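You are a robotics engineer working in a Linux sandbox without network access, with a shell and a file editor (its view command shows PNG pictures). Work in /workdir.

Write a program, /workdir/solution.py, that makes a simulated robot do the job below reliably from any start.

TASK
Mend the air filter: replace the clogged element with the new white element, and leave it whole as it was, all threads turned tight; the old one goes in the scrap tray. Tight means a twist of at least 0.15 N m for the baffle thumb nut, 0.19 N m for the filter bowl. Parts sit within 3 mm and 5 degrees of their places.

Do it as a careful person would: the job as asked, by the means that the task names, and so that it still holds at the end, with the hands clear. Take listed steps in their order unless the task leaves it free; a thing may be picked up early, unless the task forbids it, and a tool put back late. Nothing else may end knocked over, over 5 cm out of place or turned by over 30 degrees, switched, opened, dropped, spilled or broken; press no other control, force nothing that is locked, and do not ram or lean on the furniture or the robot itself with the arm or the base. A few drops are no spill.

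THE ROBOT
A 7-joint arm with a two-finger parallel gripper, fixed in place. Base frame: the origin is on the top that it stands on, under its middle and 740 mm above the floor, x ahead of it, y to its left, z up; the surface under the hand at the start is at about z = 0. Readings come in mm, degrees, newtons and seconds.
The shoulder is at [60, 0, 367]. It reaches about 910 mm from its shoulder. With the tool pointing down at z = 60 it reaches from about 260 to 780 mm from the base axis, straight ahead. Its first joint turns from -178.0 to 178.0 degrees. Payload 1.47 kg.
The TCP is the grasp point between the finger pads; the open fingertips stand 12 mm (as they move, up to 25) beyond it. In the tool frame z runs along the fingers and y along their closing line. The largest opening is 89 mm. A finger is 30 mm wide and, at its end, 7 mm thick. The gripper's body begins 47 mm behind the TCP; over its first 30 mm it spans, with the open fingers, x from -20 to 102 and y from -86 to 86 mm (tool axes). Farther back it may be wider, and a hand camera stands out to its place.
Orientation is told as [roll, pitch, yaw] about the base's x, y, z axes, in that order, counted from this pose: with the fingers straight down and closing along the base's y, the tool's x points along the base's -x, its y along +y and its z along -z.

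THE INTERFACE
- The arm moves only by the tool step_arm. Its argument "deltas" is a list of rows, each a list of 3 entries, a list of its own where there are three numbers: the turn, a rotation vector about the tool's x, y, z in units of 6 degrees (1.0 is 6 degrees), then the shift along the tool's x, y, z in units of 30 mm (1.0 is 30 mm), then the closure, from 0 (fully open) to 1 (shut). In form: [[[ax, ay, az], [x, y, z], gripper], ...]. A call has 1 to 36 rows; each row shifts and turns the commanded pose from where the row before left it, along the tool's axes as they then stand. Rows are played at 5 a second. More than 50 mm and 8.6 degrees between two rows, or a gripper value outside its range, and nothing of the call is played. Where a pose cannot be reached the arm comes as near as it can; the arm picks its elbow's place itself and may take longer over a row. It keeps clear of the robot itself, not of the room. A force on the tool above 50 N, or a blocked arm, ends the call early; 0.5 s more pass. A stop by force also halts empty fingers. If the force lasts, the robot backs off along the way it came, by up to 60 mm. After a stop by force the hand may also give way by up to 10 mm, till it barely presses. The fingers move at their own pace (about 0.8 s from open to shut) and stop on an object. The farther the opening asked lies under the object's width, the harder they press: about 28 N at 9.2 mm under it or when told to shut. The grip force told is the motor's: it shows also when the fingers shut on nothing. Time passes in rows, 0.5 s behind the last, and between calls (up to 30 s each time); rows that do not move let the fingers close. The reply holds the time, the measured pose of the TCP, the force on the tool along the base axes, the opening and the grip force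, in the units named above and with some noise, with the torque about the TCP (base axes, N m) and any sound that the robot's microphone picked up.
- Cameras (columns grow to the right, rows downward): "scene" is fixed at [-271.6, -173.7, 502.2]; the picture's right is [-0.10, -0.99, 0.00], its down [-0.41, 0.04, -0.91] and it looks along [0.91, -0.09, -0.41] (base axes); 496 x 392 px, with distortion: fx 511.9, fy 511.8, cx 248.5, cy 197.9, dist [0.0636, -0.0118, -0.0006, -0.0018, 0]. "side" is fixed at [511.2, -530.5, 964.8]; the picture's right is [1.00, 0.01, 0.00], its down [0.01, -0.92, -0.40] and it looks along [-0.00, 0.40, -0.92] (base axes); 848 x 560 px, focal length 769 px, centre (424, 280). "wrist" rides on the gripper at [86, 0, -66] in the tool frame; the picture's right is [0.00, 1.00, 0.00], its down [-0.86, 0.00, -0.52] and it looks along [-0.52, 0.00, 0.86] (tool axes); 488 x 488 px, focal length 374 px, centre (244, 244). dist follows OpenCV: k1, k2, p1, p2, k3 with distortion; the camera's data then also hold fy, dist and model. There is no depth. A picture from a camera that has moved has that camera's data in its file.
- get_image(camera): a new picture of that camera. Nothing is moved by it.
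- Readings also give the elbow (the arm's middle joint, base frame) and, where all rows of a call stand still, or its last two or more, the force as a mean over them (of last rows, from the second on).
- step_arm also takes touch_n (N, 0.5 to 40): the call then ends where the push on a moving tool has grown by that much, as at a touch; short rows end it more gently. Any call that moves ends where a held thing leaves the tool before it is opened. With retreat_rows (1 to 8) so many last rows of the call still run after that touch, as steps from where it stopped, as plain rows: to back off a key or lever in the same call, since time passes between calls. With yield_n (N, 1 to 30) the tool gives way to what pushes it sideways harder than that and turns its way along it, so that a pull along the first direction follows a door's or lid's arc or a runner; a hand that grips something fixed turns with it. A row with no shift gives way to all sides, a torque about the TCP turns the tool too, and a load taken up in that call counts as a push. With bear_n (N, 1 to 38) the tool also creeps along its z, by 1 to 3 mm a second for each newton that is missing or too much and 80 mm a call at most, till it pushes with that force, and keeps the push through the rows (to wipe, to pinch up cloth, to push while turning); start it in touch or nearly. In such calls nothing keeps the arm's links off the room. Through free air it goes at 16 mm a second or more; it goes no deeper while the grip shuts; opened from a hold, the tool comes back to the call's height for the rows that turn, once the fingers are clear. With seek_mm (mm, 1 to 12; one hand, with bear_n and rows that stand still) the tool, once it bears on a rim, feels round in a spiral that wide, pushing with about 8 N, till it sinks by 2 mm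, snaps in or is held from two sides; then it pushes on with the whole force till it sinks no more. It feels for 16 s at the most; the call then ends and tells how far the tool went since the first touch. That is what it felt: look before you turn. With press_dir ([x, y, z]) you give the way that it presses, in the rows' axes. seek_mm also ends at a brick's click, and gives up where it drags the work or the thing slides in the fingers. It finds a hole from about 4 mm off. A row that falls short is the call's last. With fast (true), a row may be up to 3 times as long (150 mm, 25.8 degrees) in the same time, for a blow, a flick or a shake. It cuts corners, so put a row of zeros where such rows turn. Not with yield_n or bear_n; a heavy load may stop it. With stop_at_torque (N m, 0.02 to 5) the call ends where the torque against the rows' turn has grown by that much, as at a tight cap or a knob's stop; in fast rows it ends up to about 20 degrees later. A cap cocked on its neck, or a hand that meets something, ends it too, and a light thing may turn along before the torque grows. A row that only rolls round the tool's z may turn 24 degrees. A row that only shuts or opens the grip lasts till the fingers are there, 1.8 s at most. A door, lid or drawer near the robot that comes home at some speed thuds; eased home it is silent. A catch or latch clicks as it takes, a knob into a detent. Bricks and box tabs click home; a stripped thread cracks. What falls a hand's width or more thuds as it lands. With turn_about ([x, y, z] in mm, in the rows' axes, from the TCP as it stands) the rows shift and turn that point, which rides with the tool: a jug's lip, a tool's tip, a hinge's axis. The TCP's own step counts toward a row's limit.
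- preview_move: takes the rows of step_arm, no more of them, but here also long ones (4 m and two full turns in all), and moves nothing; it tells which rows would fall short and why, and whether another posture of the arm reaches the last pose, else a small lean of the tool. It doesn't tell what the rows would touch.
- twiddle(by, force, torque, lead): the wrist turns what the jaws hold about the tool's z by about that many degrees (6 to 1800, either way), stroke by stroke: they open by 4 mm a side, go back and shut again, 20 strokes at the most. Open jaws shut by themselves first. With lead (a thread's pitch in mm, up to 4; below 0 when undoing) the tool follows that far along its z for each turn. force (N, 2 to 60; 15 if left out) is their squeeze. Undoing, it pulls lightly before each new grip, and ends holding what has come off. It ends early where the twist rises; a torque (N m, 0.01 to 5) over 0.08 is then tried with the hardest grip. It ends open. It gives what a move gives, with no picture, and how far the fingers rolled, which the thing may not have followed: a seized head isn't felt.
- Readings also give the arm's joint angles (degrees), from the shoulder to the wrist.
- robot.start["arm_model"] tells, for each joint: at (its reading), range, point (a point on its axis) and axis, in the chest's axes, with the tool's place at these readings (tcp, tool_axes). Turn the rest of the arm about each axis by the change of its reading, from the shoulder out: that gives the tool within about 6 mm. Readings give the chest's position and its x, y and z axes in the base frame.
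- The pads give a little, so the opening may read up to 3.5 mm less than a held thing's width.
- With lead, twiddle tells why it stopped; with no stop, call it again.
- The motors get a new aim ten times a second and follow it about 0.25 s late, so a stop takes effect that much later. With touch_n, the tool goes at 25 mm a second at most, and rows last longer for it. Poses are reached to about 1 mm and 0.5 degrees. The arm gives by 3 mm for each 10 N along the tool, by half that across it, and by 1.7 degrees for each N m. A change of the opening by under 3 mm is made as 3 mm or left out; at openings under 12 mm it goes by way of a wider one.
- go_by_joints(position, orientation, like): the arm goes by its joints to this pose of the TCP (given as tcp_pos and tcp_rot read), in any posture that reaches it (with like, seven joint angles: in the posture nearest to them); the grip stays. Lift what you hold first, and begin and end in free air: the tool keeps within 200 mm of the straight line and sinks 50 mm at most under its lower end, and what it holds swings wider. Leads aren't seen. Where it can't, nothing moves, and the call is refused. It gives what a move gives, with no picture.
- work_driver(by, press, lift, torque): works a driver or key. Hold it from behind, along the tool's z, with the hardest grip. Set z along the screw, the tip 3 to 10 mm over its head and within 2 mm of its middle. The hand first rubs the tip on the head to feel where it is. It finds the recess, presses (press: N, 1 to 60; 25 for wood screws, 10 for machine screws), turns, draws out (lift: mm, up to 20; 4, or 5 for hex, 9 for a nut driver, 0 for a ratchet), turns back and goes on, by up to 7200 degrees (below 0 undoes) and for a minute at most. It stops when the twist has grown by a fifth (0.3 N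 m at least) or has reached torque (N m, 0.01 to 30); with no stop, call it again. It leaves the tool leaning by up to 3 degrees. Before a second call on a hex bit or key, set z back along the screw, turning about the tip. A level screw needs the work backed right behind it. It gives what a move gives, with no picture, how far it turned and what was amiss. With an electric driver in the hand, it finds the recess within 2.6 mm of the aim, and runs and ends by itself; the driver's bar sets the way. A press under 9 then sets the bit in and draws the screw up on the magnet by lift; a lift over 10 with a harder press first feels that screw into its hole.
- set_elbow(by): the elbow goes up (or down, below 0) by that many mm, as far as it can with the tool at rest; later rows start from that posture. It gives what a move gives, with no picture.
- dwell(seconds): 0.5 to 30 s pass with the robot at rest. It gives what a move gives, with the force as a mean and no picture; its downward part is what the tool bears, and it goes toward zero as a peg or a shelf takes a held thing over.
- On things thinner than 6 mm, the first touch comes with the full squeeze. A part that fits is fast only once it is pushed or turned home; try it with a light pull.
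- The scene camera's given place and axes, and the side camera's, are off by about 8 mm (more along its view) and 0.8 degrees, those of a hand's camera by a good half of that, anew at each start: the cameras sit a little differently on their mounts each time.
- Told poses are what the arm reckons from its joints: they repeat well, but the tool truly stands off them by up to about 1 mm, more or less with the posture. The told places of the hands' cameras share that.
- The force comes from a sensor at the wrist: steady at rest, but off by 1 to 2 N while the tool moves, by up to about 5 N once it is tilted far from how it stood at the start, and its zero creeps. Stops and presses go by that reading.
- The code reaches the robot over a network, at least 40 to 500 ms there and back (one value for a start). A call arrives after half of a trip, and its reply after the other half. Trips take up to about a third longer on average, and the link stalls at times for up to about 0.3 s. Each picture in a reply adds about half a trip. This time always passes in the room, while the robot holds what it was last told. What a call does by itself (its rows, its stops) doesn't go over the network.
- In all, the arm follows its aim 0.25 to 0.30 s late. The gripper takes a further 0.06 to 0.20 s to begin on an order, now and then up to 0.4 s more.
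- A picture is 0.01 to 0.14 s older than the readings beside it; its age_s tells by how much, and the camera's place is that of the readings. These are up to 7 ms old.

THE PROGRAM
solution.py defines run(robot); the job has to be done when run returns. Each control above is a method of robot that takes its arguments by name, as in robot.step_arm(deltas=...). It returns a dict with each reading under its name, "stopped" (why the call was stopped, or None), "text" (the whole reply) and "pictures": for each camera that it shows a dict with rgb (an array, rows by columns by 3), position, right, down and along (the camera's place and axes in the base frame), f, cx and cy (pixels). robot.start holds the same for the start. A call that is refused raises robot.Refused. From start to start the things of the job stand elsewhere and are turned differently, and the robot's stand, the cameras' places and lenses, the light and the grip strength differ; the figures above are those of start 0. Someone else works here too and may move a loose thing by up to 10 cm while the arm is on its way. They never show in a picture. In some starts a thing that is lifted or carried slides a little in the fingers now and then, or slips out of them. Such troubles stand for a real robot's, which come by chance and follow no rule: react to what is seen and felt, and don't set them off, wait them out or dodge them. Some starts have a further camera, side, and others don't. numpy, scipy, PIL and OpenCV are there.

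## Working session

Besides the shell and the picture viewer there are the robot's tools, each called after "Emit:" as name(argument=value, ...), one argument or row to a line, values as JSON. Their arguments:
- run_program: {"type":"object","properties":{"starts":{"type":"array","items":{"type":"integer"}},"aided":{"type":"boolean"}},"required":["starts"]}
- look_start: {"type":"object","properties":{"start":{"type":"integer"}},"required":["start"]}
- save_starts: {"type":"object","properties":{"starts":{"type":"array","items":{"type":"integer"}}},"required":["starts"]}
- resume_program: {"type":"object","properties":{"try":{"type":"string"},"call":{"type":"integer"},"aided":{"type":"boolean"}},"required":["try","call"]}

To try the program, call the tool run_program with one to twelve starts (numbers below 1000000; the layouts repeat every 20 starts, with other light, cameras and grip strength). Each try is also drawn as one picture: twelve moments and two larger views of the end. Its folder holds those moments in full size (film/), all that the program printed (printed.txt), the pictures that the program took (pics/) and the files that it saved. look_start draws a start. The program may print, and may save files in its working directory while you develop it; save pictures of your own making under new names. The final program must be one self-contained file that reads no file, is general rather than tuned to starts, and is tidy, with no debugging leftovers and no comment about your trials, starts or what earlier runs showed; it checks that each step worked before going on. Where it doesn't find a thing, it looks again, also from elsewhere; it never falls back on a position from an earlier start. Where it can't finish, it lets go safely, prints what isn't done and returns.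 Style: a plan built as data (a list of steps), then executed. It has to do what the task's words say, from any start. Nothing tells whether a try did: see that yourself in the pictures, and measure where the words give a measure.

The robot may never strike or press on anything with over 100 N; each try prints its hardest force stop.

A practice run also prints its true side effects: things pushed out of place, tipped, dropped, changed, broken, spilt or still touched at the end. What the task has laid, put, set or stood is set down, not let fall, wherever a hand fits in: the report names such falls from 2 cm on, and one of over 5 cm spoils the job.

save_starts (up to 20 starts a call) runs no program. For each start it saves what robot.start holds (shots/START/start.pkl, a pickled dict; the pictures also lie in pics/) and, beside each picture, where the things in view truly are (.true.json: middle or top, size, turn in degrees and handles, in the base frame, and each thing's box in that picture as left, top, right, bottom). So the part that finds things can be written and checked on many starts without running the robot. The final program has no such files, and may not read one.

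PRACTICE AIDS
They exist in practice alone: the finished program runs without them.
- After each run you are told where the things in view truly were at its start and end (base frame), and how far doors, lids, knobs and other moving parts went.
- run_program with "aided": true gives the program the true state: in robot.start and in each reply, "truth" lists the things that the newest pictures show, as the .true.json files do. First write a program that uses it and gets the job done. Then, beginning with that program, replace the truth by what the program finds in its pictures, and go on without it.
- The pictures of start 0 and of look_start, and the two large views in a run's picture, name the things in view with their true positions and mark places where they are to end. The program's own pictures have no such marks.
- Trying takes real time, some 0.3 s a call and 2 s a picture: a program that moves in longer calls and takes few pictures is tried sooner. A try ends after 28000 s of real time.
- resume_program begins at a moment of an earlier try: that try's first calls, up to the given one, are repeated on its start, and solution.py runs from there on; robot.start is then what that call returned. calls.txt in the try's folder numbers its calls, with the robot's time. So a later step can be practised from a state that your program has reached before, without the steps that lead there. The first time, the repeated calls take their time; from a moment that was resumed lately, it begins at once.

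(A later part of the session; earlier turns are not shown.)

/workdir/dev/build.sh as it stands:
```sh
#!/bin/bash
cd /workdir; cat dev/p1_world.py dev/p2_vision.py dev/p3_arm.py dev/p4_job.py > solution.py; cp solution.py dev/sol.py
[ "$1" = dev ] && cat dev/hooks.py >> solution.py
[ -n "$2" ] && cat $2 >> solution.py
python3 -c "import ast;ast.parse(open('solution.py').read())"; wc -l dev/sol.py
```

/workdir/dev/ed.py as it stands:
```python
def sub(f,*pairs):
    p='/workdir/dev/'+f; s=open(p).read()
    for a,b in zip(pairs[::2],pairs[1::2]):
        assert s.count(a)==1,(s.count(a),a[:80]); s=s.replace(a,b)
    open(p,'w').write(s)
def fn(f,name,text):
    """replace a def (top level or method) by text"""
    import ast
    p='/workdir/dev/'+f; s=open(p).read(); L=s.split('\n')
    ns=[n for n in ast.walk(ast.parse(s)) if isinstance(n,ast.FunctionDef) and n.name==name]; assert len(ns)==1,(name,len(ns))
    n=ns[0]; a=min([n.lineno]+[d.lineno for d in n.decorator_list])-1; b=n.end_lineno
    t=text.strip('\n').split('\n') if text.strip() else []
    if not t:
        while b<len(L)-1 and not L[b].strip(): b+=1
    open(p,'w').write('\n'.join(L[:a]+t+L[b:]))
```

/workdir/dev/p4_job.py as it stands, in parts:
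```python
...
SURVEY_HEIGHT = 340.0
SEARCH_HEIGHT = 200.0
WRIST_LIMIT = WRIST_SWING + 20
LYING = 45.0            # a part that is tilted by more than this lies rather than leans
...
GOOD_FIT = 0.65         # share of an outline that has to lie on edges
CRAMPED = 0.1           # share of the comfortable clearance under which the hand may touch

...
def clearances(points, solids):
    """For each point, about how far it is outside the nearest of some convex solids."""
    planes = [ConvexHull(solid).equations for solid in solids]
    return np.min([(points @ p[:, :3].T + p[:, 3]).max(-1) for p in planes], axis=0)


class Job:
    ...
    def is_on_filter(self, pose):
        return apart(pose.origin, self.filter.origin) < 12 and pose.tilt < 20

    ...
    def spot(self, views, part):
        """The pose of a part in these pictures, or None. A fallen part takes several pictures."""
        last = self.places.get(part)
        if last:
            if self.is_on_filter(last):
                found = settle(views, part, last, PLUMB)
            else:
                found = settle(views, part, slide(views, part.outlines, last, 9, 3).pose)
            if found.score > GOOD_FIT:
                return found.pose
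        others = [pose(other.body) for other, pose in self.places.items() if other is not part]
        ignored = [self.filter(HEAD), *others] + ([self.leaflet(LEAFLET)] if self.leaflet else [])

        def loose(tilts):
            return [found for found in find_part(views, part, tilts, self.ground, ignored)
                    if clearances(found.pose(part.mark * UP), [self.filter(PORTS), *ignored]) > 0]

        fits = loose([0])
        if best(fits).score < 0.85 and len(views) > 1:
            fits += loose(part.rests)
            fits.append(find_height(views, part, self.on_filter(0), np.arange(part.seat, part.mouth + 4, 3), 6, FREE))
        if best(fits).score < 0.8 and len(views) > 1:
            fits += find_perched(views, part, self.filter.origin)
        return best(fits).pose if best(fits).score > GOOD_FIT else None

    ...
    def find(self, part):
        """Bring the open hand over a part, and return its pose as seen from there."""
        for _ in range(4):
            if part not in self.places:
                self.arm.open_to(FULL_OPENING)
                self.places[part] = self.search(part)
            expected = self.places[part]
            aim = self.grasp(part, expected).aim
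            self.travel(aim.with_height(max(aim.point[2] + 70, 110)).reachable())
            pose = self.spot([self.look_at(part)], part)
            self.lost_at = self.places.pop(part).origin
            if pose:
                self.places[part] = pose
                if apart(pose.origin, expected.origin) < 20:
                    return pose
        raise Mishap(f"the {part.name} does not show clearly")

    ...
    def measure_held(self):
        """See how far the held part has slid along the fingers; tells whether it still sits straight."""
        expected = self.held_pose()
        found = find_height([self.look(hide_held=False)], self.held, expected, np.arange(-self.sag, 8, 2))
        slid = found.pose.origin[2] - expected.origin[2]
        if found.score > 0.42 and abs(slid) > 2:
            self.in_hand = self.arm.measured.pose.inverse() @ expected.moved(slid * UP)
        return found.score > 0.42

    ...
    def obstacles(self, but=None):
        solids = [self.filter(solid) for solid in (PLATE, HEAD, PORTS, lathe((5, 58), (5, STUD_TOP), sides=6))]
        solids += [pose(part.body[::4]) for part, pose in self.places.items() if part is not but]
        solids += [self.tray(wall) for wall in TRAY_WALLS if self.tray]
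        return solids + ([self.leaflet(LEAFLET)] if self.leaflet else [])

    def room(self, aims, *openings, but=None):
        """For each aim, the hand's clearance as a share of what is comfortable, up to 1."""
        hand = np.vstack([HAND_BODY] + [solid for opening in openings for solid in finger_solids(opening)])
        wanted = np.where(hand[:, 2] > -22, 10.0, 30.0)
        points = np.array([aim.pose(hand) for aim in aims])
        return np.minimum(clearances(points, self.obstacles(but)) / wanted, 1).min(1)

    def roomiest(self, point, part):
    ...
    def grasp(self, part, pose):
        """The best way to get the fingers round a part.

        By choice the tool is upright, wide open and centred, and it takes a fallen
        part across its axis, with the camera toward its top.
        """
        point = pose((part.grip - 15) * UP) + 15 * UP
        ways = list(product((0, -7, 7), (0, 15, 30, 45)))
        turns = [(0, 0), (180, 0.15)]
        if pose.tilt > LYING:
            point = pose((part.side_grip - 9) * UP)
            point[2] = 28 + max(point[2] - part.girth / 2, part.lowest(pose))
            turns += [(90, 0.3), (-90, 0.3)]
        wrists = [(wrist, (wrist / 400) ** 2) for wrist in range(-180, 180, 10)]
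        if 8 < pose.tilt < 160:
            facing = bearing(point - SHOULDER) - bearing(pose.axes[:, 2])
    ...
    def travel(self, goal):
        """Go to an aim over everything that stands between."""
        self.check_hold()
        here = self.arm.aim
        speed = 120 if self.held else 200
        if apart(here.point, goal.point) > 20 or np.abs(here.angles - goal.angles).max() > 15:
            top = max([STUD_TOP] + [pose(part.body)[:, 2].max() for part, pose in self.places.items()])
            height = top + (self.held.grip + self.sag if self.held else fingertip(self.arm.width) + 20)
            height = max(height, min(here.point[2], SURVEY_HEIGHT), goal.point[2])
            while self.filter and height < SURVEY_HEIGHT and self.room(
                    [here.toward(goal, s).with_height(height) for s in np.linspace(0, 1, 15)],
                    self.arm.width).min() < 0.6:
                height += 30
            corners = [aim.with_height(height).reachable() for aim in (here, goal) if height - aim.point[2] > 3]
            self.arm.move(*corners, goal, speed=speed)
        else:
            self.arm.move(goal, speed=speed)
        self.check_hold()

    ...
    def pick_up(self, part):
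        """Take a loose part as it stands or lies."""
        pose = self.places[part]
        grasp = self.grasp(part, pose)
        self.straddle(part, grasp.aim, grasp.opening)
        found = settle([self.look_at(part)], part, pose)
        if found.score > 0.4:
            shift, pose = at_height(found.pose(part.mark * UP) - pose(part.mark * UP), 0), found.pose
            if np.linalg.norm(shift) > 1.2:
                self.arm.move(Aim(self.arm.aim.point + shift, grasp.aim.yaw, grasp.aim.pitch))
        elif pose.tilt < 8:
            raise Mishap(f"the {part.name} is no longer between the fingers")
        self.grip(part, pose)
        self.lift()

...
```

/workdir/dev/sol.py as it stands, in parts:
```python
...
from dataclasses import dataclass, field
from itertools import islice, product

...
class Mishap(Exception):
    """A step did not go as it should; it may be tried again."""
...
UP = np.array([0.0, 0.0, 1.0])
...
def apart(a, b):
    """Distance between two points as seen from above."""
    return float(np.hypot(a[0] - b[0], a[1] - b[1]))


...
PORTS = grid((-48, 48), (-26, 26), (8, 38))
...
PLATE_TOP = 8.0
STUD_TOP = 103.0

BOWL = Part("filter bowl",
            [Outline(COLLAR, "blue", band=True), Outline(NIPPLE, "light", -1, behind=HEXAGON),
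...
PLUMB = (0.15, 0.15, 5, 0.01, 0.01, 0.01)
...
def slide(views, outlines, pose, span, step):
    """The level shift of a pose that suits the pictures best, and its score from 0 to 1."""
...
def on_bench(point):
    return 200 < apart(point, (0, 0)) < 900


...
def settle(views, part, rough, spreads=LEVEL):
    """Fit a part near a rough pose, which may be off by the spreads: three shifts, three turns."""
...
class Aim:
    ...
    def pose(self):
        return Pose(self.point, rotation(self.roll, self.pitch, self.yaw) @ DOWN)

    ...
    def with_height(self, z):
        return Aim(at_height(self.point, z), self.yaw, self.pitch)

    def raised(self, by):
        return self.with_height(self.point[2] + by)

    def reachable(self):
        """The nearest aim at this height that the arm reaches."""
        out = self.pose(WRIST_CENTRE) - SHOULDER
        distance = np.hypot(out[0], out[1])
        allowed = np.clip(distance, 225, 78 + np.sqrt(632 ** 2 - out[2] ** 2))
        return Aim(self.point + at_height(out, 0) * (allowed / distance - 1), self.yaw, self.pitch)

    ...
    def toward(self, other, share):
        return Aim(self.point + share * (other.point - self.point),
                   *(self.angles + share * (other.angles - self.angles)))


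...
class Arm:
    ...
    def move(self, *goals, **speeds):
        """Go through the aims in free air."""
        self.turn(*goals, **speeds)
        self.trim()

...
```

View /workdir/pics/m.png

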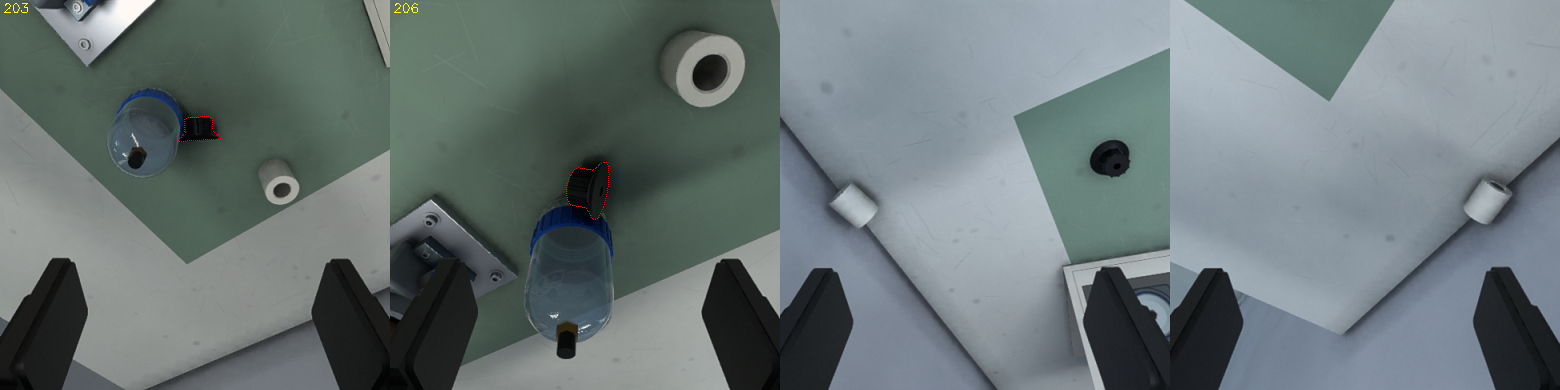

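```bash
cd /workdir/dev; cat > e.py <<'E'
from ed import *
J='p4_job.py'
sub('p1_world.py','from itertools import islice, product','from itertools import compress, islice, product',
'''STUD_TOP = 103.0
''','''STUD_TOP = 103.0
BENCH_RADIUS = 890.0    # a wall may stand this far from the robot's base
''')
sub('p2_vision.py','200 < apart(point, (0, 0)) < 900','200 < apart(point, (0, 0)) < BENCH_RADIUS')
sub(J,'(0, 15, 30, 45)','(0, 15, 30)',
'''CRAMPED = 0.1 ''','''FAIR_FIT = 0.42         # the same where the part is known to be
CRAMPED = 0.1 ''',
'''            if self.is_on_filter(last):
                found = settle(views, part, last, PLUMB)
            else:
                found = settle(views, part, slide(views, part.outlines, last, 9, 3).pose)
            if found.score > GOOD_FIT:
''','''            if self.is_on_filter(last):
                found, needed = settle(views, part, last, PLUMB), GOOD_FIT
            else:
                found = settle(views, part, slide(views, part.outlines, last, 9, 3).pose)
                needed = FAIR_FIT if apart(found.pose.origin, last.origin) < 2.5 else GOOD_FIT
            if found.score > needed:
''',
'''                    if clearances(found.pose(part.mark * UP), [self.filter(PORTS), *ignored]) > 0]
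''','''                    if clearances(found.pose(part.mark * UP), [self.filter(PORTS), *ignored]) > 0
                    and apart(found.pose.origin, self.filter.origin) < WORK_RADIUS]
''',
'''WRIST_LIMIT =''','''WORK_RADIUS = 410.0     # parts are looked for this far round the filter
WRIST_LIMIT =''',
'''            aim = self.grasp(part, expected).aim
''','''            aim = self.grasp(part, expected).aim
            if aim.shortfall > 8:
                del self.places[part]
                raise Mishap(f"the {part.name} is out of reach")
''',
'if found.score > 0.42 and abs','if found.score > FAIR_FIT and abs','return found.score > 0.42','return found.score > FAIR_FIT',
'if found.score > 0.4:','if found.score > FAIR_FIT:',
'''        return np.minimum(clearances(points, self.obstacles(but)) / wanted, 1).min(1)
''','''        to_wall = BENCH_RADIUS - np.linalg.norm(points[..., :2], axis=-1)
        return np.minimum(np.minimum(clearances(points, self.obstacles(but)), to_wall) / wanted, 1).min(1)
''',
'''            while self.filter and height < SURVEY_HEIGHT and self.room(
                    [here.toward(goal, s).with_height(height) for s in np.linspace(0, 1, 15)],
                    self.arm.width).min() < 0.6:
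                height += 30
            corners = [aim.with_height(height).reachable() for aim in (here, goal) if height - aim.point[2] > 3]
            self.arm.move(*corners, goal, speed=speed)
''','''            way = [here.toward(goal, share).with_height(height) for share in np.linspace(0, 1, 15)]
            while self.filter and height < SURVEY_HEIGHT and self.room(way, self.arm.width).min() < 0.6:
                height, way = height + 30, [aim.raised(30) for aim in way]
            bends = [height - here.point[2] > 3, *(aim.shortfall > 8 for aim in way[1:-1]), height - goal.point[2] > 3]
            self.arm.move(*(aim.reachable() for aim in compress(way, bends)), goal, speed=speed)
''')
E
python3 e.py; cd ..; dev/build.sh dev;  awk 'length>120{print FILENAME": "FNR": "length}' dev/sol.py; grep -h -A1 "PIC.*pick_up>look" runs/02[03]_*/log.txt | grep settle | sed -E 's/.*settle ([a-z]+).*\) ([01]\.[0-9]+) true.*/\1 \2/' | sort -k1,1 -k2n | awk '{a[$1]=a[$1]" "$2} END{for(k in a)print k,substr(a[k],1,60)}'; grep -h -A1 "PIC.*measure_held" runs/02[03]_*/log.txt | grep settle | sed -E 's/.*settle ([a-z]+).*\) ([01]\.[0-9]+) true.*/\1 \2/' | sort -k1,1 -k2n | awk '{a[$1]=a[$1]" "$2} END{for(k in a)print "held",k,substr(a[k],1,60)}';  grep -h -A1 "PIC.*\(sits_at\|find\)>look" runs/02[03]_*/log.txt | grep settle | sed -E 's/.*settle ([a-z]+).*\) ([01]\.[0-9]+) true.*/\1 \2/' | sort -k1,1 -k2n | awk '{a[$1]=a[$1]" "$2} END{for(k in a)print "sits/find",k,substr(a[k],1,80)}'
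```

```text
1435 dev/sol.py
white  0.0 0.11 0.56 0.58 0.64 0.65 0.67 0.67 0.69 0.69 0.7 0.7 0.
baffle  0.0 0.66 0.76 0.77 0.8 0.82 0.84 0.84 0.85 0.85 0.86 0.86 0
filter  0.82 0.83 0.85 0.85 0.85 0.86 0.87 0.87 0.88 0.88 0.89 0.9 
held white  0.51 0.52 0.56 0.57 0.57 0.58 0.58 0.58 0.59 0.6 0.6 0.6 0.
held clogged  0.56 0.56 0.57 0.58 0.58 0.58 0.58 0.58 0.58 0.59 0.59 0.59
held baffle  0.82 0.87 0.87 0.88 0.89 0.89 0.89 0.9 0.9 0.9 0.9 0.9 0.91
held filter  0.81 0.82 0.84 0.84 0.85 0.85 0.85 0.85 0.85 0.86 0.86 0.86
sits/find white  0.0 0.09 0.1 0.79 0.8 0.8 0.81 0.81 0.81 0.82 0.82 0.83 0.83 0.84 0.85 0.85 0.8
sits/find clogged  0.65 0.71 0.72 0.72 0.75 0.75 0.76 0.76 0.77 0.77 0.78 0.79 0.8 0.8 0.81 0.81 0
sits/find baffle  0.0 0.73 0.76 0.77 0.78 0.79 0.79 0.79 0.79 0.8 0.8 0.81 0.81 0.81 0.81 0.81 0.
sits/find filter  0.94 0.95 0.95 0.95 0.95 0.96 0.96 0.97 0.97 0.97 0.97 0.97 0.98 0.98 0.98 0.98
```

```bash
cd /workdir && cat dev/build.sh && dev/build.sh && wc -l solution.py && cat dev/p1_world.py
```

```text
#!/bin/bash
cd /workdir; cat dev/p1_world.py dev/p2_vision.py dev/p3_arm.py dev/p4_job.py > solution.py; cp solution.py dev/sol.py
[ "$1" = dev ] && cat dev/hooks.py >> solution.py
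[ -n "$2" ] && cat $2 >> solution.py
python3 -c "import ast;ast.parse(open('solution.py').read())"; wc -l dev/sol.py
1435 dev/sol.py
1435 solution.py
"""Replace the element of a bench-mounted air filter.

The bowl and the thumb nut are unscrewed and parked, the clogged element goes
into the scrap tray, the white one goes on the stud, and nut and bowl are
screwed back to a measured torque. Things are found by fitting their outlines
to the hand camera's pictures. Lengths are in mm, angles in degrees.
"""
from collections import namedtuple
from copy import copy
from dataclasses import dataclass, field
from itertools import compress, islice, product

import cv2
import numpy as np
from scipy.optimize import least_squares
from scipy.spatial import ConvexHull
from scipy.spatial.transform import Rotation


class Mishap(Exception):
    """A step did not go as it should; it may be tried again."""


# ---------------------------------------------------------------- geometry

UP = np.array([0.0, 0.0, 1.0])


def rotation(roll=0.0, pitch=0.0, yaw=0.0):
    return Rotation.from_euler("xyz", [roll, pitch, yaw], degrees=True).as_matrix()


def at_height(point, z):
    return np.array([point[0], point[1], z], float)


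def apart(a, b):
    """Distance between two points as seen from above."""
    return float(np.hypot(a[0] - b[0], a[1] - b[1]))


def bearing(vector):
    return float(np.degrees(np.arctan2(vector[1], vector[0])))


def wrapped(angle):
    return (angle + 180) % 360 - 180


def grid(xs, ys, zs):
    """All points with these coordinates; pairs of values give a box's corners."""
    return np.stack(np.meshgrid(xs, ys, zs), -1).reshape(-1, 3).astype(float)


def lathe(*profile, sides=40):
    """Points on circles round the z axis, one circle for each (radius, z)."""
    a = np.linspace(0, 2 * np.pi, sides, endpoint=False)
    return np.vstack([np.c_[r * np.cos(a), r * np.sin(a), np.full(sides, z)] for r, z in profile])


@dataclass
class Pose:
    """A frame; calling it carries points from that frame into its parent."""
    origin: np.ndarray
    axes: np.ndarray = field(default_factory=lambda: np.eye(3))

    def __call__(self, points):
        return np.asarray(points) @ self.axes.T + self.origin

    def __matmul__(self, other):
        return Pose(self(other.origin), self.axes @ other.axes)

    def inverse(self):
        return Pose(-self.origin @ self.axes, self.axes.T)

    def moved(self, shift, turn=(0, 0, 0), pivot=(0, 0, 0)):
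        """Shifted, and turned by a rotation vector about one of its own points."""
        axes = Rotation.from_rotvec(np.array(turn, float), degrees=True).as_matrix() @ self.axes
        return Pose(self(pivot) + shift - axes @ pivot, axes)

    @property
    def tilt(self):
        return float(np.degrees(np.arccos(np.clip(self.axes[2, 2], -1, 1))))


# ---------------------------------------------------------------- the things

@dataclass(eq=False)
class Outline:
    """A convex solid that stands out from its surroundings in one tone."""
    solid: np.ndarray
    tone: str
    sign: int = 1               # 1: more of the tone inside, -1: less, 0: either
    behind: np.ndarray = None   # a solid that hides the outline
    facing: int = 0             # for a flat outline, the side (in z) from which it shows
    band: bool = False          # it runs round a body that hides its far half


@dataclass(eq=False)
class Part:
    """A round part; its origin is the middle of its foot and z is its axis."""
    name: str
    outlines: list
    body: np.ndarray
    height: float
    mark: float                 # height of the patch by which it is first noticed
    mark_size: float
    shades: tuple               # the range of its brightness
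    width: float                # where it is gripped
    grip: float                 # height of the TCP over the foot
    side_grip: float            # the same when it is taken up from lying on its side
    seat: float                 # height of the foot in the whole filter
    mouth: float                # height of the foot where it can first catch on a rim
    rests: tuple                # the tilts at which it can rest
    pitch: float = 0.0
    thread: float = 0.0         # length of the thread
    tight: float = 0.0          # torque that the task asks for, N m

    @property
    def girth(self):
        return 2 * self.body[:, 0].max()

    def lowest(self, pose):
        return pose(self.body)[:, 2].min()


def element(name, outline, shades):
    ends = [Outline(lathe((radius, z)), "light", sign, facing=side)
            for radius, sign in ((7.8, -1), (15, 0)) for z, side in ((36, 1), (0, -1))]
    return Part(name, [outline, *ends], TUBE, height=36, mark=22, mark_size=30, shades=shades,
                width=30, grip=38, side_grip=31, seat=54, mouth=103, rests=(0, 30, 65, 90))


COLLAR = lathe((26.9, 14.3), (26.9, 34.8))
GLASS = lathe((25, 34.8), (25, 70), (19, 81), (7, 86))
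NIPPLE = lathe((4.3, 90), (4.3, 98.6))
HEXAGON = lathe((6.5, 85), (6.5, 91))
FLANGE = lathe((18.3, 0), (18.3, 0.8), (12, 7))
KNOB = lathe((12.1, 7), (12.1, 17.5), (9.7, 19))
TUBE = lathe((15, 0), (15, 36))
PLATE = grid((-70, 70), (-45, 45), (0, 8))
HEAD = grid((-34, 34), (-34, 34), (8, 58))
PORTS = grid((-48, 48), (-26, 26), (8, 38))
TRAY = grid((-55, 55), (-45, 45), (0, 30))
TRAY_WALLS = ([grid((50 * s, 55 * s), (-45, 45), (0, 30)) for s in (-1, 1)]
              + [grid((-55, 55), (40 * s, 45 * s), (0, 30)) for s in (-1, 1)])
TRAY_FLOOR = 4.0
PLATE_TOP = 8.0
STUD_TOP = 103.0
BENCH_RADIUS = 890.0    # a wall may stand this far from the robot's base

BOWL = Part("filter bowl",
            [Outline(COLLAR, "blue", band=True), Outline(NIPPLE, "light", -1, behind=HEXAGON),
             Outline(lathe((25, 34.8)), "blue", -1, facing=1, band=True),
             Outline(lathe((26.9, 14.9)), "blue", -1, facing=-1, band=True)],
            np.vstack([lathe((25, 0)), COLLAR, GLASS, NIPPLE]), height=98, mark=25, mark_size=30,
            shades=(0, 255), width=50, grip=60, side_grip=62, seat=46, mouth=58, rests=(0, 70, 93),
            pitch=3.0, thread=6.2, tight=0.19)
NUT = Part("baffle thumb nut",
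           [Outline(FLANGE, "light", -1, behind=KNOB), Outline(KNOB, "light", -1, behind=FLANGE)],
           np.vstack([FLANGE, KNOB]), height=19, mark=8, mark_size=34, shades=(0, 70),
           width=24.5, grip=31.5, side_grip=15, seat=90, mouth=103, rests=(0, 30, 110, 180),
           pitch=1.0, thread=6.3, tight=0.15)
OLD = element("clogged element", Outline(TUBE, "brown"), (0, 120))
NEW = element("white element", Outline(TUBE, "colour", 0), (65, 255))

FILTER_OUTLINES = [Outline(PLATE - BOWL.seat * UP, "green", -1,
                           behind=np.vstack([HEAD - BOWL.seat * UP, BOWL.body])), *BOWL.outlines]
TRAY_OUTLINES = [Outline(TRAY, "red")]

# The leaflet leans back from its foot line, the x axis; its face has dark drawings on paper.
LEAFLET_FACE = Pose(np.zeros(3), rotation(roll=62))
LEAFLET = np.vstack([LEAFLET_FACE(grid((-210, 210), (0, 300), [0])), grid((-210, 210), [195], [0])])
LEAFLET_INK = LEAFLET_FACE(np.vstack([
    grid((-165, -135, -105), (158, 172), [0]), grid((-150, -125), [200], [0]),
    grid((-30, 0, 30), (20, 34), [0]), grid((-10, 12), [65], [0]),
    grid((92, 104, 178, 190), (32, 78), [0])]))
LEAFLET_PAPER = LEAFLET_FACE(np.vstack([
    grid((-195, -175, -85, -72), (15, 50, 90), [0]), grid((-45, 48), (75, 110), [0]),
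    grid((-52, 55, 90, 192), (150, 185, 215), [0]), grid((-170, -95, -30, 110), [240], [0]),
    grid((20, 100, 190), [280], [0])]))
LEAFLET_FRONT = grid(np.linspace(-190, 190, 12), (-8, -16), [0])
```

```bash
cd /workdir && cat dev/p2_vision.py
```

```text
# ---------------------------------------------------------------- pictures

TONES = {
    "light": lambda r, g, b: (r + g + b) / 3,
    "colour": lambda r, g, b: np.dstack([(r + g + b) / 3, 3 * g - 1.5 * (r + b)]),
    "blue": lambda r, g, b: b - (r + g) / 2,
    "green": lambda r, g, b: 3 * g - 1.5 * (r + b),
    "red": lambda r, g, b: r - (g + b) / 2,
    "brown": lambda r, g, b: 400 * (np.minimum(r, g) - b) / (r + g + b + 30),
    "is mat": lambda r, g, b: (2 * g - r - b) / (r + g + b + 20) > 0.058,
    "is blue": lambda r, g, b: (b - np.maximum(r, g)) / (b + 20) > 0.36,
    "is red": lambda r, g, b: (r - np.maximum(g, b)) / (r + 20) > 0.3,
}
MIN_CONTRAST = 8.0


class View:
    """One picture with its camera. The mount is the camera's error: a shift and a turn."""

    def __init__(self, picture, mount=np.zeros(6)):
        self.rgb = cv2.GaussianBlur(np.asarray(picture["rgb"], np.float32), (0, 0), 0.7)
        axes = np.array([picture[k] for k in ("right", "down", "along")], float).T
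        self.told = Pose(np.array(picture["position"], float), axes)
        self.focal = picture["f"]
        self.centre = np.array([picture["cx"], picture["cy"]]) - 0.5
        self.clear = np.ones(self.rgb.shape[:2], np.float32)
        self.tones = {}
        self.remount(mount)

    def remount(self, mount):
        self.camera = self.told @ Pose(np.zeros(3)).moved(mount[:3], mount[3:])

    def project(self, points):
        local = (points - self.camera.origin) @ self.camera.axes
        return local[..., :2] / np.maximum(local[..., 2:], 5.0) * self.focal + self.centre

    def on_plane(self, pixels, z):
        flat = (np.atleast_2d(pixels) - self.centre) / self.focal
        rays = np.c_[flat, np.ones(len(flat))] @ self.camera.axes.T
        eye = self.camera.origin
        return eye + rays * (z - eye[2]) / np.minimum(rays[:, 2:], -0.02)

    def scale(self, point):
        """Pixels per mm at a point."""
        return self.focal / max((point - self.camera.origin) @ self.camera.axes[:, 2], 20.0)

    def cover(self, solid, grow=0):
        """Mask of the pixels that a convex solid takes up."""
        hull = cv2.convexHull(self.project(solid).round().astype(np.int32))
        mask = cv2.fillConvexPoly(np.zeros_like(self.clear), hull, 1.0)
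        return cv2.polylines(mask, [hull], True, 1.0, 2 * grow) if grow else mask

    def hide(self, solid, grow):
        self.clear *= 1 - self.cover(solid, grow)

    def tone(self, name):
        if name not in self.tones:
            self.tones[name] = TONES[name](*np.moveaxis(self.rgb, 2, 0)).astype(np.float32)
        return self.tones[name]

    def shows(self, pixels):
        return sample(self.clear, pixels) > 0.99

    def read(self, name, points):
        """A tone where these points appear; NaN where they are out of sight."""
        pixels = self.project(points)
        return np.where(self.shows(pixels), sample(self.tone(name), pixels), np.nan)

    def blobs(self, name):
        """The pixels of each patch of a mask, the largest patch first."""
        mask = cv2.morphologyEx(self.tone(name).astype(np.uint8), cv2.MORPH_CLOSE, np.ones((3, 3)))
        _, labels, stats, _ = cv2.connectedComponentsWithStats(mask)
        order = 1 + np.argsort(-stats[1:, cv2.CC_STAT_AREA])[:8]
        return [np.argwhere(labels == i)[:, ::-1] for i in order if stats[i, cv2.CC_STAT_AREA] > 25]


def sample(image, pixels):
    where = np.ascontiguousarray(pixels, np.float32).reshape(len(pixels), -1, 2)
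    return cv2.remap(image, where, None, cv2.INTER_LINEAR).reshape(pixels.shape[:-1] + image.shape[2:])


def mean_seen(values, doubt=1e-6):
    """Mean over the last axis of what is not NaN; doubt pulls sparse means to zero."""
    return np.nansum(values, -1) / (np.isfinite(values).sum(-1) + doubt)


# ---------------------------------------------------------------- fitting outlines

Fit = namedtuple("Fit", "pose score")

# How far a rough pose may be off: along x, y, z and about x, y, z.
LEVEL = (10, 10, 0.005, 0.005, 0.005, 15)
PLUMB = (0.15, 0.15, 5, 0.01, 0.01, 0.01)
FREE = (10, 10, 3, 5, 5, 15)


def best(fits):
    return max(fits, key=lambda found: found.score, default=Fit(None, 0.0))


def contour(view, outline, pose):
    """The visible points of an outline, in the thing's frame, with normals in the picture."""
    nothing = np.empty((0, 3)), np.empty((0, 2))
    eye = pose.inverse()(view.camera.origin) - outline.solid.mean(0)
    if outline.facing and outline.facing * eye[2] < 0.25 * np.linalg.norm(eye):
        return nothing
    corners = view.project(pose(outline.solid))
    first = cv2.convexHull(corners.astype(np.float32), returnPoints=False)[:, 0]
    second = np.roll(first, -1)
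    sides = corners[second] - corners[first]
    lengths = np.linalg.norm(sides, axis=1) + 1e-9
    ends = np.r_[0, np.cumsum(lengths)]
    along = np.linspace(0, ends[-1], int(np.clip(ends[-1] / 2.5, 12, 120)), endpoint=False)
    k = np.searchsorted(ends, along, "right") - 1
    share = ((along - ends[k]) / lengths[k])[:, None]
    points = outline.solid[first[k]] * (1 - share) + outline.solid[second[k]] * share
    pixels = view.project(pose(points))
    normals = np.c_[sides[k, 1], -sides[k, 0]] / lengths[k, None]
    normals *= np.sign(((pixels - corners[first].mean(0)) * normals).sum(1))[:, None]
    seen = view.shows(pixels + 2 * normals) & view.shows(pixels - 2 * normals)
    if outline.behind is not None:
        seen &= sample(view.cover(pose(outline.behind)), pixels + 1.5 * normals) < 0.5
    if outline.band:
        seen &= ((eye - 0.8 * points) * points)[:, :2].sum(1) > 0
    return points[seen], normals[seen]


def contours(views, outlines, pose):
    for view in views:
        for outline in outlines:
            points, normals = contour(view, outline, pose)
            if len(points):
                yield view, outline, points, normals


def contrast(outline, inside, outside):
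    if outline.tone == "colour":
        return np.linalg.norm(inside - outside, axis=-1)
    return outline.sign * (inside - outside) if outline.sign else np.abs(inside - outside)


def trace(views, outlines, pose, reach):
    """Edges within reach (mm) of the outlines, and how many points were tried."""
    traces, tried = [], 0
    for view, outline, points, normals in contours(views, outlines, pose):
        pixels = view.project(pose(points))
        span = np.ceil(max(2.0, reach * view.scale(pose(points[0])))) + 1
        steps = np.arange(-span, span + 0.1, 0.5)
        profile = sample(view.tone(outline.tone), pixels[:, None] + steps[:, None] * normals[:, None])
        drop = contrast(outline, profile[:, :-4], profile[:, 4:])
        before, peak, after = drop[:, :-2], drop[:, 1:-1], drop[:, 2:]
        edges = (peak > MIN_CONTRAST) & (peak >= before) & (peak > after)
        merit = edges * np.tanh(peak / 40) * np.exp(-(steps[3:-3] / span) ** 2)
        places = steps[3:-3] + 0.25 * (before - after) / np.minimum(before - 2 * peak + after, -1e-6)
        offsets, good = places[np.arange(len(points)), merit.argmax(1)], edges.any(1)
        traces.append((view, points[good], normals[good], (pixels + offsets[:, None] * normals)[good]))
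        tried += len(points)
    return traces, tried


def misfit(traces, pose):
    """Distances in pixels from the outlines to their edges."""
    return np.concatenate([[]] + [((view.project(pose(points)) - edges) * normals).sum(1)
                                  for view, points, normals, edges in traces])


def fit(views, outlines, pose_of, spreads, reaches=(4, 2, 1), traces=None):
    """Fit the unknowns of pose_of, each zero give or take its spread, to the pictures.

    Returns the unknowns and the share of the outlines that then lies on edges.
    """
    values = np.zeros(len(spreads))
    traces = traces or trace(views, outlines, pose_of(values), reaches[0])[0]
    for reach, next_reach in zip(reaches, [*reaches[1:], 1.5]):
        values = least_squares(lambda x: np.r_[misfit(traces, pose_of(x)), x / spreads], values,
                               loss="soft_l1", f_scale=0.4 * reach, max_nfev=20).x
        traces, tried = trace(views, outlines, pose_of(values), next_reach)
    return values, np.sum(np.abs(misfit(traces, pose_of(values))) < 1.3) / max(tried, 40)


def slide(views, outlines, pose, span, step):
    """The level shift of a pose that suits the pictures best, and its score from 0 to 1."""
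    offsets = np.arange(-span, span + 0.1, step)
    shifts = grid(offsets, offsets, [0])
    scores, count = np.zeros(len(shifts)), 0
    for view, outline, points, normals in contours(views, outlines, pose):
        points, normals = pose(points[::2]), normals[::2]
        pixels = view.project(points + shifts[:, None])
        gap = normals * max(1.5, 0.8 * step * view.scale(points[0]))
        tone = view.tone(outline.tone)
        drop = contrast(outline, sample(tone, pixels - gap), sample(tone, pixels + gap))
        scores += (np.tanh(drop / 40) * view.shows(pixels + gap) * view.shows(pixels - gap)).sum(1)
        count += len(points)
    return Fit(pose.moved(shifts[scores.argmax()]), scores.max() / max(count, 20))


# ---------------------------------------------------------------- finding things

def on_bench(point):
    return 200 < apart(point, (0, 0)) < BENCH_RADIUS


def filter_candidates(views):
    """Places where a blue collar seems to stand over the mat, the likeliest first."""
    found = []
    for view in views:
        for blob in view.blobs("is blue"):
            near = view.on_plane(blob.mean(0), BOWL.seat + BOWL.mark)[0]
            if not on_bench(near) or not 150 < len(blob) / view.scale(near) ** 2 < 2500:
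                continue
            away = at_height(near - view.camera.origin, 0)
            pose = Pose(at_height(near, BOWL.seat) + 18 * away / np.linalg.norm(away))
            pose, score = slide([view], BOWL.outlines, pose, 21, 3)
            around = lathe((95, 0), sides=24) + at_height(pose.origin, 0)
            score += mean_seen(np.concatenate([v.read("is mat", around) for v in views]), 4)
            found.append((score, pose.origin))
    places = []
    for _, place in sorted(found, key=lambda item: -item[0]):
        if all(apart(place, other) > 70 for other in places):
            places.append(place)
    return places


def find_filter(views):
    """The pose of the seated bowl, turned as the filter's plate is, and the camera's mount."""
    for place in filter_candidates(views)[:3]:
        poses = [Pose(place, rotation(yaw=yaw)) for yaw in range(0, 180, 6)]
        rough = max(poses, key=lambda p: sum(slide([view], FILTER_OUTLINES, p, 30, 5).score for view in views))
        pose, mount, share = calibrate(views, rough, np.zeros(6))
        if share > 0.6:
            return pose, mount
    return None, None


def calibrate(views, rough, mount):
    """Fit the filter's place and the hand camera's mount together.

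    Seen from over the filter, a turn of the camera about the vertical can't be told
    from one of the filter, so only its two level turns are fitted.
    """
    views = [copy(view) for view in views]
    right = np.array([1.0, 0.0, 0.0])
    across = np.cross(right, UP @ views[0].told.axes)

    def mount_of(x):
        return mount + np.r_[x[3:6], x[6] * right + x[7] * across]

    def pose_of(x):
        for view in views:
            view.remount(mount_of(x))
        return rough.moved((x[0], x[1], 0), (0, 0, x[2]))

    traces = []
    for view in views:
        view.remount(mount)
        apparent, score = slide([view], FILTER_OUTLINES, rough, 40, 4)
        traces += trace([view], FILTER_OUTLINES, apparent, 6)[0] if score > 0.25 else []
    values, share = fit(views, FILTER_OUTLINES, pose_of, [30, 30, 10, 3, 3, 5, 0.3, 0.3], (6, 6, 4, 2, 1, 1), traces)
    return pose_of(values), mount_of(values), share


def find_tray(views):
    for view in views:
        for blob in view.blobs("is red")[:2]:
            points = view.on_plane(blob, 20)[:, :2].astype(np.float32)
            middle, sides, yaw = cv2.minAreaRect(points)
            if min(sides) < 55 or max(sides) > 170:
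                continue
            tries = [slide(views, TRAY_OUTLINES, Pose(at_height(middle, 0), rotation(yaw=yaw + turn)), 28, 4)
                     for turn in (0, 90)]
            rough = best(tries).pose

            def pose_of(x):
                return rough.moved((x[0], x[1], 0), (0, 0, x[2]))

            values, share = fit(views, TRAY_OUTLINES, pose_of, [30, 30, 30], (10, 5, 2))
            if share > 0.4:
                return pose_of(values)
    return None


def find_leaflet(views, centre):
    """The pose of the leaflet that stands facing this place, or None."""
    marks = np.vstack([LEAFLET_INK, LEAFLET_PAPER, LEAFLET_FRONT])
    cuts = np.cumsum([len(LEAFLET_INK), len(LEAFLET_PAPER)])

    def best_of(yaws, origin, xs, ys):
        top = (-np.inf, None, None)
        for yaw in yaws:
            axes = rotation(yaw=yaw)
            origins = Pose(origin, axes)(grid(xs, ys, [0]))
            points = origins[:, None] + marks @ axes.T
            light, mat = (np.split(np.stack([v.read(name, points) for v in views], 2), cuts, 1)
                          for name in ("light", "is mat"))
            ink, paper, _ = (a.reshape(len(origins), -1) for a in light)
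            level = mean_seen(paper)[:, None] + 1
            score = (mean_seen(np.clip(3 - 4 * ink / level, -1, 1) - 2 * mat[0].reshape(ink.shape), 4)
                     + mean_seen(np.clip(5 * paper / level - 3, -1, 1) - 2 * mat[1].reshape(paper.shape), 4)
                     + mean_seen(mat[2].reshape(len(origins), -1), 4)) / 3
            if score.max() > top[0]:
                top = (score.max(), origins[score.argmax()], yaw)
        return top

    _, origin, yaw = best_of(range(0, 360, 4), at_height(centre, 0),
                             np.arange(-280, 281, 14), np.arange(50, 351, 10))
    score, origin, yaw = best_of(yaw + np.arange(-4, 4.1), origin,
                                 np.arange(-20, 21, 4), np.arange(-12, 13, 2))
    return Pose(origin, rotation(yaw=yaw)) if score > 0.6 else None


def patches(view, part, ignored):
    """Pixels where a round patch of the part's tone and size stands out, the clearest first."""
    outline = part.outlines[0]
    usable = view.clear.copy()
    for solid in ignored:
        usable *= 1 - view.cover(solid)
    size = part.mark_size * view.scale(view.on_plane(view.centre, part.mark)[0])
    response = np.zeros_like(usable)
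    for sigma in (0.2 * size, 0.4 * size):
        weight = cv2.GaussianBlur(usable, (0, 0), sigma) + 1e-4
        for channel in cv2.split(view.tone(outline.tone)):
            smooth = cv2.GaussianBlur(channel * usable, (0, 0), sigma) / weight
            xx, yy, xy = (cv2.Sobel(smooth, -1, *order) * sigma ** 2 for order in ((2, 0), (0, 2), (1, 1)))
            roundness = np.sqrt(np.maximum(xx * yy - xy * xy, 0))
            response = np.maximum(response, roundness * usable * (outline.sign * (xx + yy) <= 0))
    peaks = np.argwhere((response == cv2.dilate(response, np.ones((int(size),) * 2))) & (response > 8))
    return peaks[np.argsort(-response[tuple(peaks.T)])][:8, ::-1]


def leanings(tilts):
    """Poses at the origin with these tilts, toward all sides."""
    return [Pose(np.zeros(3), rotation(pitch=tilt, yaw=yaw))
            for tilt in tilts for yaw in (range(0, 360, 20) if tilt % 180 else [0])]


def resting(part, pose, point):
    """A pose shifted so that the part rests on a surface, with its mark over a point of it."""
    return pose.moved(point - at_height(pose(part.mark * UP), part.lowest(pose)))


def settle(views, part, rough, spreads=LEVEL):
    """Fit a part near a rough pose, which may be off by the spreads: three shifts, three turns."""
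    def pose_of(x):
        return rough.moved(x[:3], x[3:], part.mark * UP)

    values, share = fit(views, part.outlines, pose_of, spreads)
    return Fit(pose_of(values), share)


def find_height(views, part, pose, rises, span=0, spreads=PLUMB):
    """The best fit of a part that is raised from a pose by one of the rises."""
    rough = best([slide(views, part.outlines, pose.moved(rise * UP), span, 2) for rise in rises])
    return settle(views, part, rough.pose, spreads)


def has_shade(views, part, pose):
    pixels = np.concatenate([view.tone("light")[view.cover(pose(part.body)) * view.clear > 0] for view in views])
    return len(pixels) > 0 and part.shades[0] <= np.median(pixels) <= part.shades[1]


def settle_best(views, part, tries, spreads):
    likely = (found for found in sorted(tries, key=lambda found: -found.score)
              if found.score > 0.25 and has_shade(views, part, found.pose))
    return [settle(views, part, found.pose, spreads) for found in islice(likely, 20)]


def find_part(views, part, tilts, ground, ignored):
    """Fits of a loose part wherever something like it shows in these pictures."""
    marks, tries = [], []
    for view in views:
        for pixel in patches(view, part, ignored):
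            mark = view.on_plane(pixel, part.mark)[0]
            if on_bench(mark) and all(apart(mark, other) > 12 for other in marks):
                marks.append(mark)
    for mark in marks:
        poses = [resting(part, pose, at_height(mark, ground(mark))) for pose in leanings(tilts)]
        tries.append(best([slide(views, part.outlines, pose, 3 * round(3 + 0.12 * part.width), 3) for pose in poses]))
    return settle_best(views, part, tries, LEVEL if len(tilts) == 1 else FREE)


def find_perched(views, part, centre):
    """Fits of a part that has fallen on the filter and hangs there askew."""
    tries = [slide(views, part.outlines, resting(part, pose, at_height(centre, z)), 32, 4)
             for pose in leanings((15, 35, 60, 90, 120)) for z in range(46, 100, 7)]
    return settle_best(views, part, tries, FREE)
```

```bash
cd /workdir && cat dev/p3_arm.py
```

```text
# ---------------------------------------------------------------- the arm

DOWN = np.diag([-1.0, 1.0, -1.0])
SHOULDER = np.array([60.0, 0.0, 367.0])
HAND_CAMERA = (86, 0, -66)
WRIST_CENTRE = (0, 0, -247)
FULL_OPENING = 88.9
WRIST_SWING = 120.0     # the last joint stays within this of its middle
STROKE = 2 * WRIST_SWING / 360
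MOST_STROKES = 18
ROWS_PER_CALL = 36


@dataclass
class Aim:
    """A pose of the tool. Its yaw is not wrapped, so it also tells how the wrist is wound."""
    point: np.ndarray
    yaw: float
    pitch: float = 0.0
    roll: float = 0.0

    @staticmethod
    def at(point, wrist=0.0, pitch=0.0):
        return Aim(np.array(point, float), bearing(point - SHOULDER) + 180 - wrist, pitch)

    @property
    def wrist(self):
        return Aim.at(self.point).yaw - self.yaw

    @property
    def pose(self):
        return Pose(self.point, rotation(self.roll, self.pitch, self.yaw) @ DOWN)

    @property
    def angles(self):
        return np.array([self.yaw, self.pitch, self.roll])

    def with_height(self, z):
        return Aim(at_height(self.point, z), self.yaw, self.pitch)

    def raised(self, by):
        return self.with_height(self.point[2] + by)

    def reachable(self):
        """The nearest aim at this height that the arm reaches."""
        out = self.pose(WRIST_CENTRE) - SHOULDER
        distance = np.hypot(out[0], out[1])
        allowed = np.clip(distance, 225, 78 + np.sqrt(632 ** 2 - out[2] ** 2))
        return Aim(self.point + at_height(out, 0) * (allowed / distance - 1), self.yaw, self.pitch)

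    @property
    def shortfall(self):
        return apart(self.point, self.reachable().point)

    def toward(self, other, share):
        return Aim(self.point + share * (other.point - self.point),
                   *(self.angles + share * (other.angles - self.angles)))


def within_reach(point, z):
    """The nearest place at height z to which the tool gets, pointing down."""
    return Aim.at(at_height(point, z)).reachable().point


def fingertip(opening):
    """How far the fingertips stand beyond the TCP; they swing on 55 mm links."""
    return np.sqrt(55.0 ** 2 - (opening / 2 - 9.0) ** 2) - 30.0


def finger_solids(opening):
    """Pads, fingers and knuckles in the tool's frame."""
    tip, gap = fingertip(opening), opening / 2
    return [grid((-half, 0, half), (side * (gap + inner), side * (gap + outer)), (tip - near, tip - far))
            for half, inner, outer, near, far in ((15, 0, 7, 0, 20), (15, 0, 11, 20, 45), (17, 3, 42, 45, 95))
            for side in (-1, 1)]


HAND_BODY = np.vstack([
    grid((-20, 0, 20), (-50, -25, 25, 50), [-47]), grid((68, 86, 104), (-17, 17), (-47, -85)),
    grid((-65, -40), (-20, 20), (-70, -140)), lathe((50, -110), (50, -180), (55, -260), sides=12)])


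class Arm:
    """Moves the tool from aim to aim and keeps track of the commanded pose."""

    def __init__(self, robot):
        self.robot = robot
        self.reading = robot.start
        self.offset = np.zeros(3)       # from the tool's told place to where the camera's readings put it
        self.aim = self.measured
        self.closure = float(np.clip(1 - self.width / FULL_OPENING, 0, 1))

    @property
    def measured(self):
        point = self.reading["tcp_pos"] + self.offset
        roll, pitch, yaw = self.reading["tcp_rot"]
        wound = Aim.at(point, self.reading["joint angles"][6]).yaw
        return Aim(point, yaw + 360 * round((wound - yaw) / 360), pitch, roll)

    @property
    def width(self):
        return self.reading["width"]

    @property
    def twist(self):
        """Torque against a clockwise turn, seen from above."""
        return self.reading["wrist_torque"][2]

    @property
    def is_contorted(self):
        """Whether the elbow has swung far out to one side."""
        return max(abs(self.reading["joint angles"][joint]) for joint in (2, 4)) > 65

    def rows(self, start, goal, speed, turn_speed):
        """Rows along a straight line; speeds are per second."""
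        turn = goal.angles - start.angles
        leaning = np.abs(np.r_[start.angles[1:], goal.angles[1:]]).max() > 1e-6
        if leaning or apart(start.point, goal.point) > 1e-6 or abs(goal.point[2] - start.point[2]) > 3:
            turn_speed = min(turn_speed, 41)
        seconds = max(np.linalg.norm(goal.point - start.point) / speed, np.linalg.norm(turn) / turn_speed)
        count = max(1, int(np.ceil(5 * seconds)))
        poses = [start.toward(goal, i / count).pose for i in range(count + 1)]
        steps = [a.inverse() @ b for a, b in zip(poses, poses[1:])]
        return [[(Rotation.from_matrix(step.axes).as_rotvec(degrees=True) / 6).tolist(),
                 (step.origin / 30).tolist(), self.closure] for step in steps]

    def still_rows(self, count):
        return [[[0, 0, 0], [0, 0, 0], self.closure]] * count

    def play(self, goals, speed=200, turn_speed=115, **options):
        """Go through the aims; tells why the arm stopped early, if it did."""
        rows = []
        for start, goal in zip([self.aim, *goals], goals):
            rows += self.still_rows(1 if rows else 0) + self.rows(start, goal, speed, turn_speed)
        for i in range(0, len(rows), ROWS_PER_CALL):
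            self.reading = self.robot.step_arm(deltas=rows[i:i + ROWS_PER_CALL], **options)
            if self.reading["stopped"]:
                break
        start, self.aim, stopped = self.aim, goals[-1], self.reading["stopped"]
        if "bear_n" in options:
            self.aim = self.aim.with_height(self.measured.point[2])
        elif "touch_n" in options and stopped:
            way, gone = self.aim.point - start.point, self.measured.point - start.point
            self.aim = start.toward(self.aim, gone @ way / (way @ way + 1e-9))
        if self.is_off(self.aim, 6, 3) or stopped and "touch_n" not in options:
            self.aim = self.measured
        return stopped

    def is_off(self, aim, distance, angle):
        actual = self.measured
        return (np.linalg.norm(actual.point - aim.point) > distance
                or np.abs(actual.angles - aim.angles).max() > angle)

    def turn(self, *goals, **speeds):
        """Go through the aims, whether or not the hand holds on to something fixed."""
        stopped = self.play(goals, **speeds)
        if stopped or self.is_off(goals[-1], 6, 3):
            raise Mishap(stopped or "the arm does not reach there")

    def move(self, *goals, **speeds):
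        """Go through the aims in free air."""
        self.turn(*goals, **speeds)
        self.trim()

    def feel(self, goal, force, speed=25):
        """Move until the tool meets something; tells whether it did."""
        return bool(self.play([goal], speed, touch_n=force))

    def trim(self):
        """In free air, take out what the commanded pose has drifted."""
        if self.is_off(self.aim, 0.9, 0.45):
            goal, self.aim = self.aim, self.aim.toward(self.measured, 0.8)
            self.play([goal], speed=25)

    def press(self, force, **options):
        self.reading = self.robot.step_arm(deltas=self.still_rows(6), bear_n=force, **options)
        self.aim = self.measured if options else self.aim.with_height(self.measured.point[2])

    def tighten(self, torque):
        """Turn clockwise until the torque holds for two readings; returns the most that held.

        A torque stop lets the wrist spring back, so this goes in plain small turns.
        """
        last = held = 0.0
        while held < torque and self.aim.wrist < WRIST_SWING / 2:
            self.turn(Aim(self.aim.point, self.aim.yaw - 3), turn_speed=20)
            last, held = self.twist, max(held, (last + self.twist) / 2)
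        return held

    def open_to(self, width):
        self.closure = float(np.clip(1 - width / FULL_OPENING, 0, 1))
        self.reading = self.robot.step_arm(deltas=self.still_rows(1))

    def unfold(self, aim):
        """Go to an aim in free air, ending with the elbow up."""
        posture = [bearing(aim.point - SHOULDER), 0, 0, 105, 0, 75, aim.wrist]
        try:
            self.reading = self.robot.go_by_joints(
                position=aim.point.tolist(), orientation=[0, 0, wrapped(aim.yaw)], like=posture)
            self.aim = self.measured
        except self.robot.Refused:
            self.move(aim)
```

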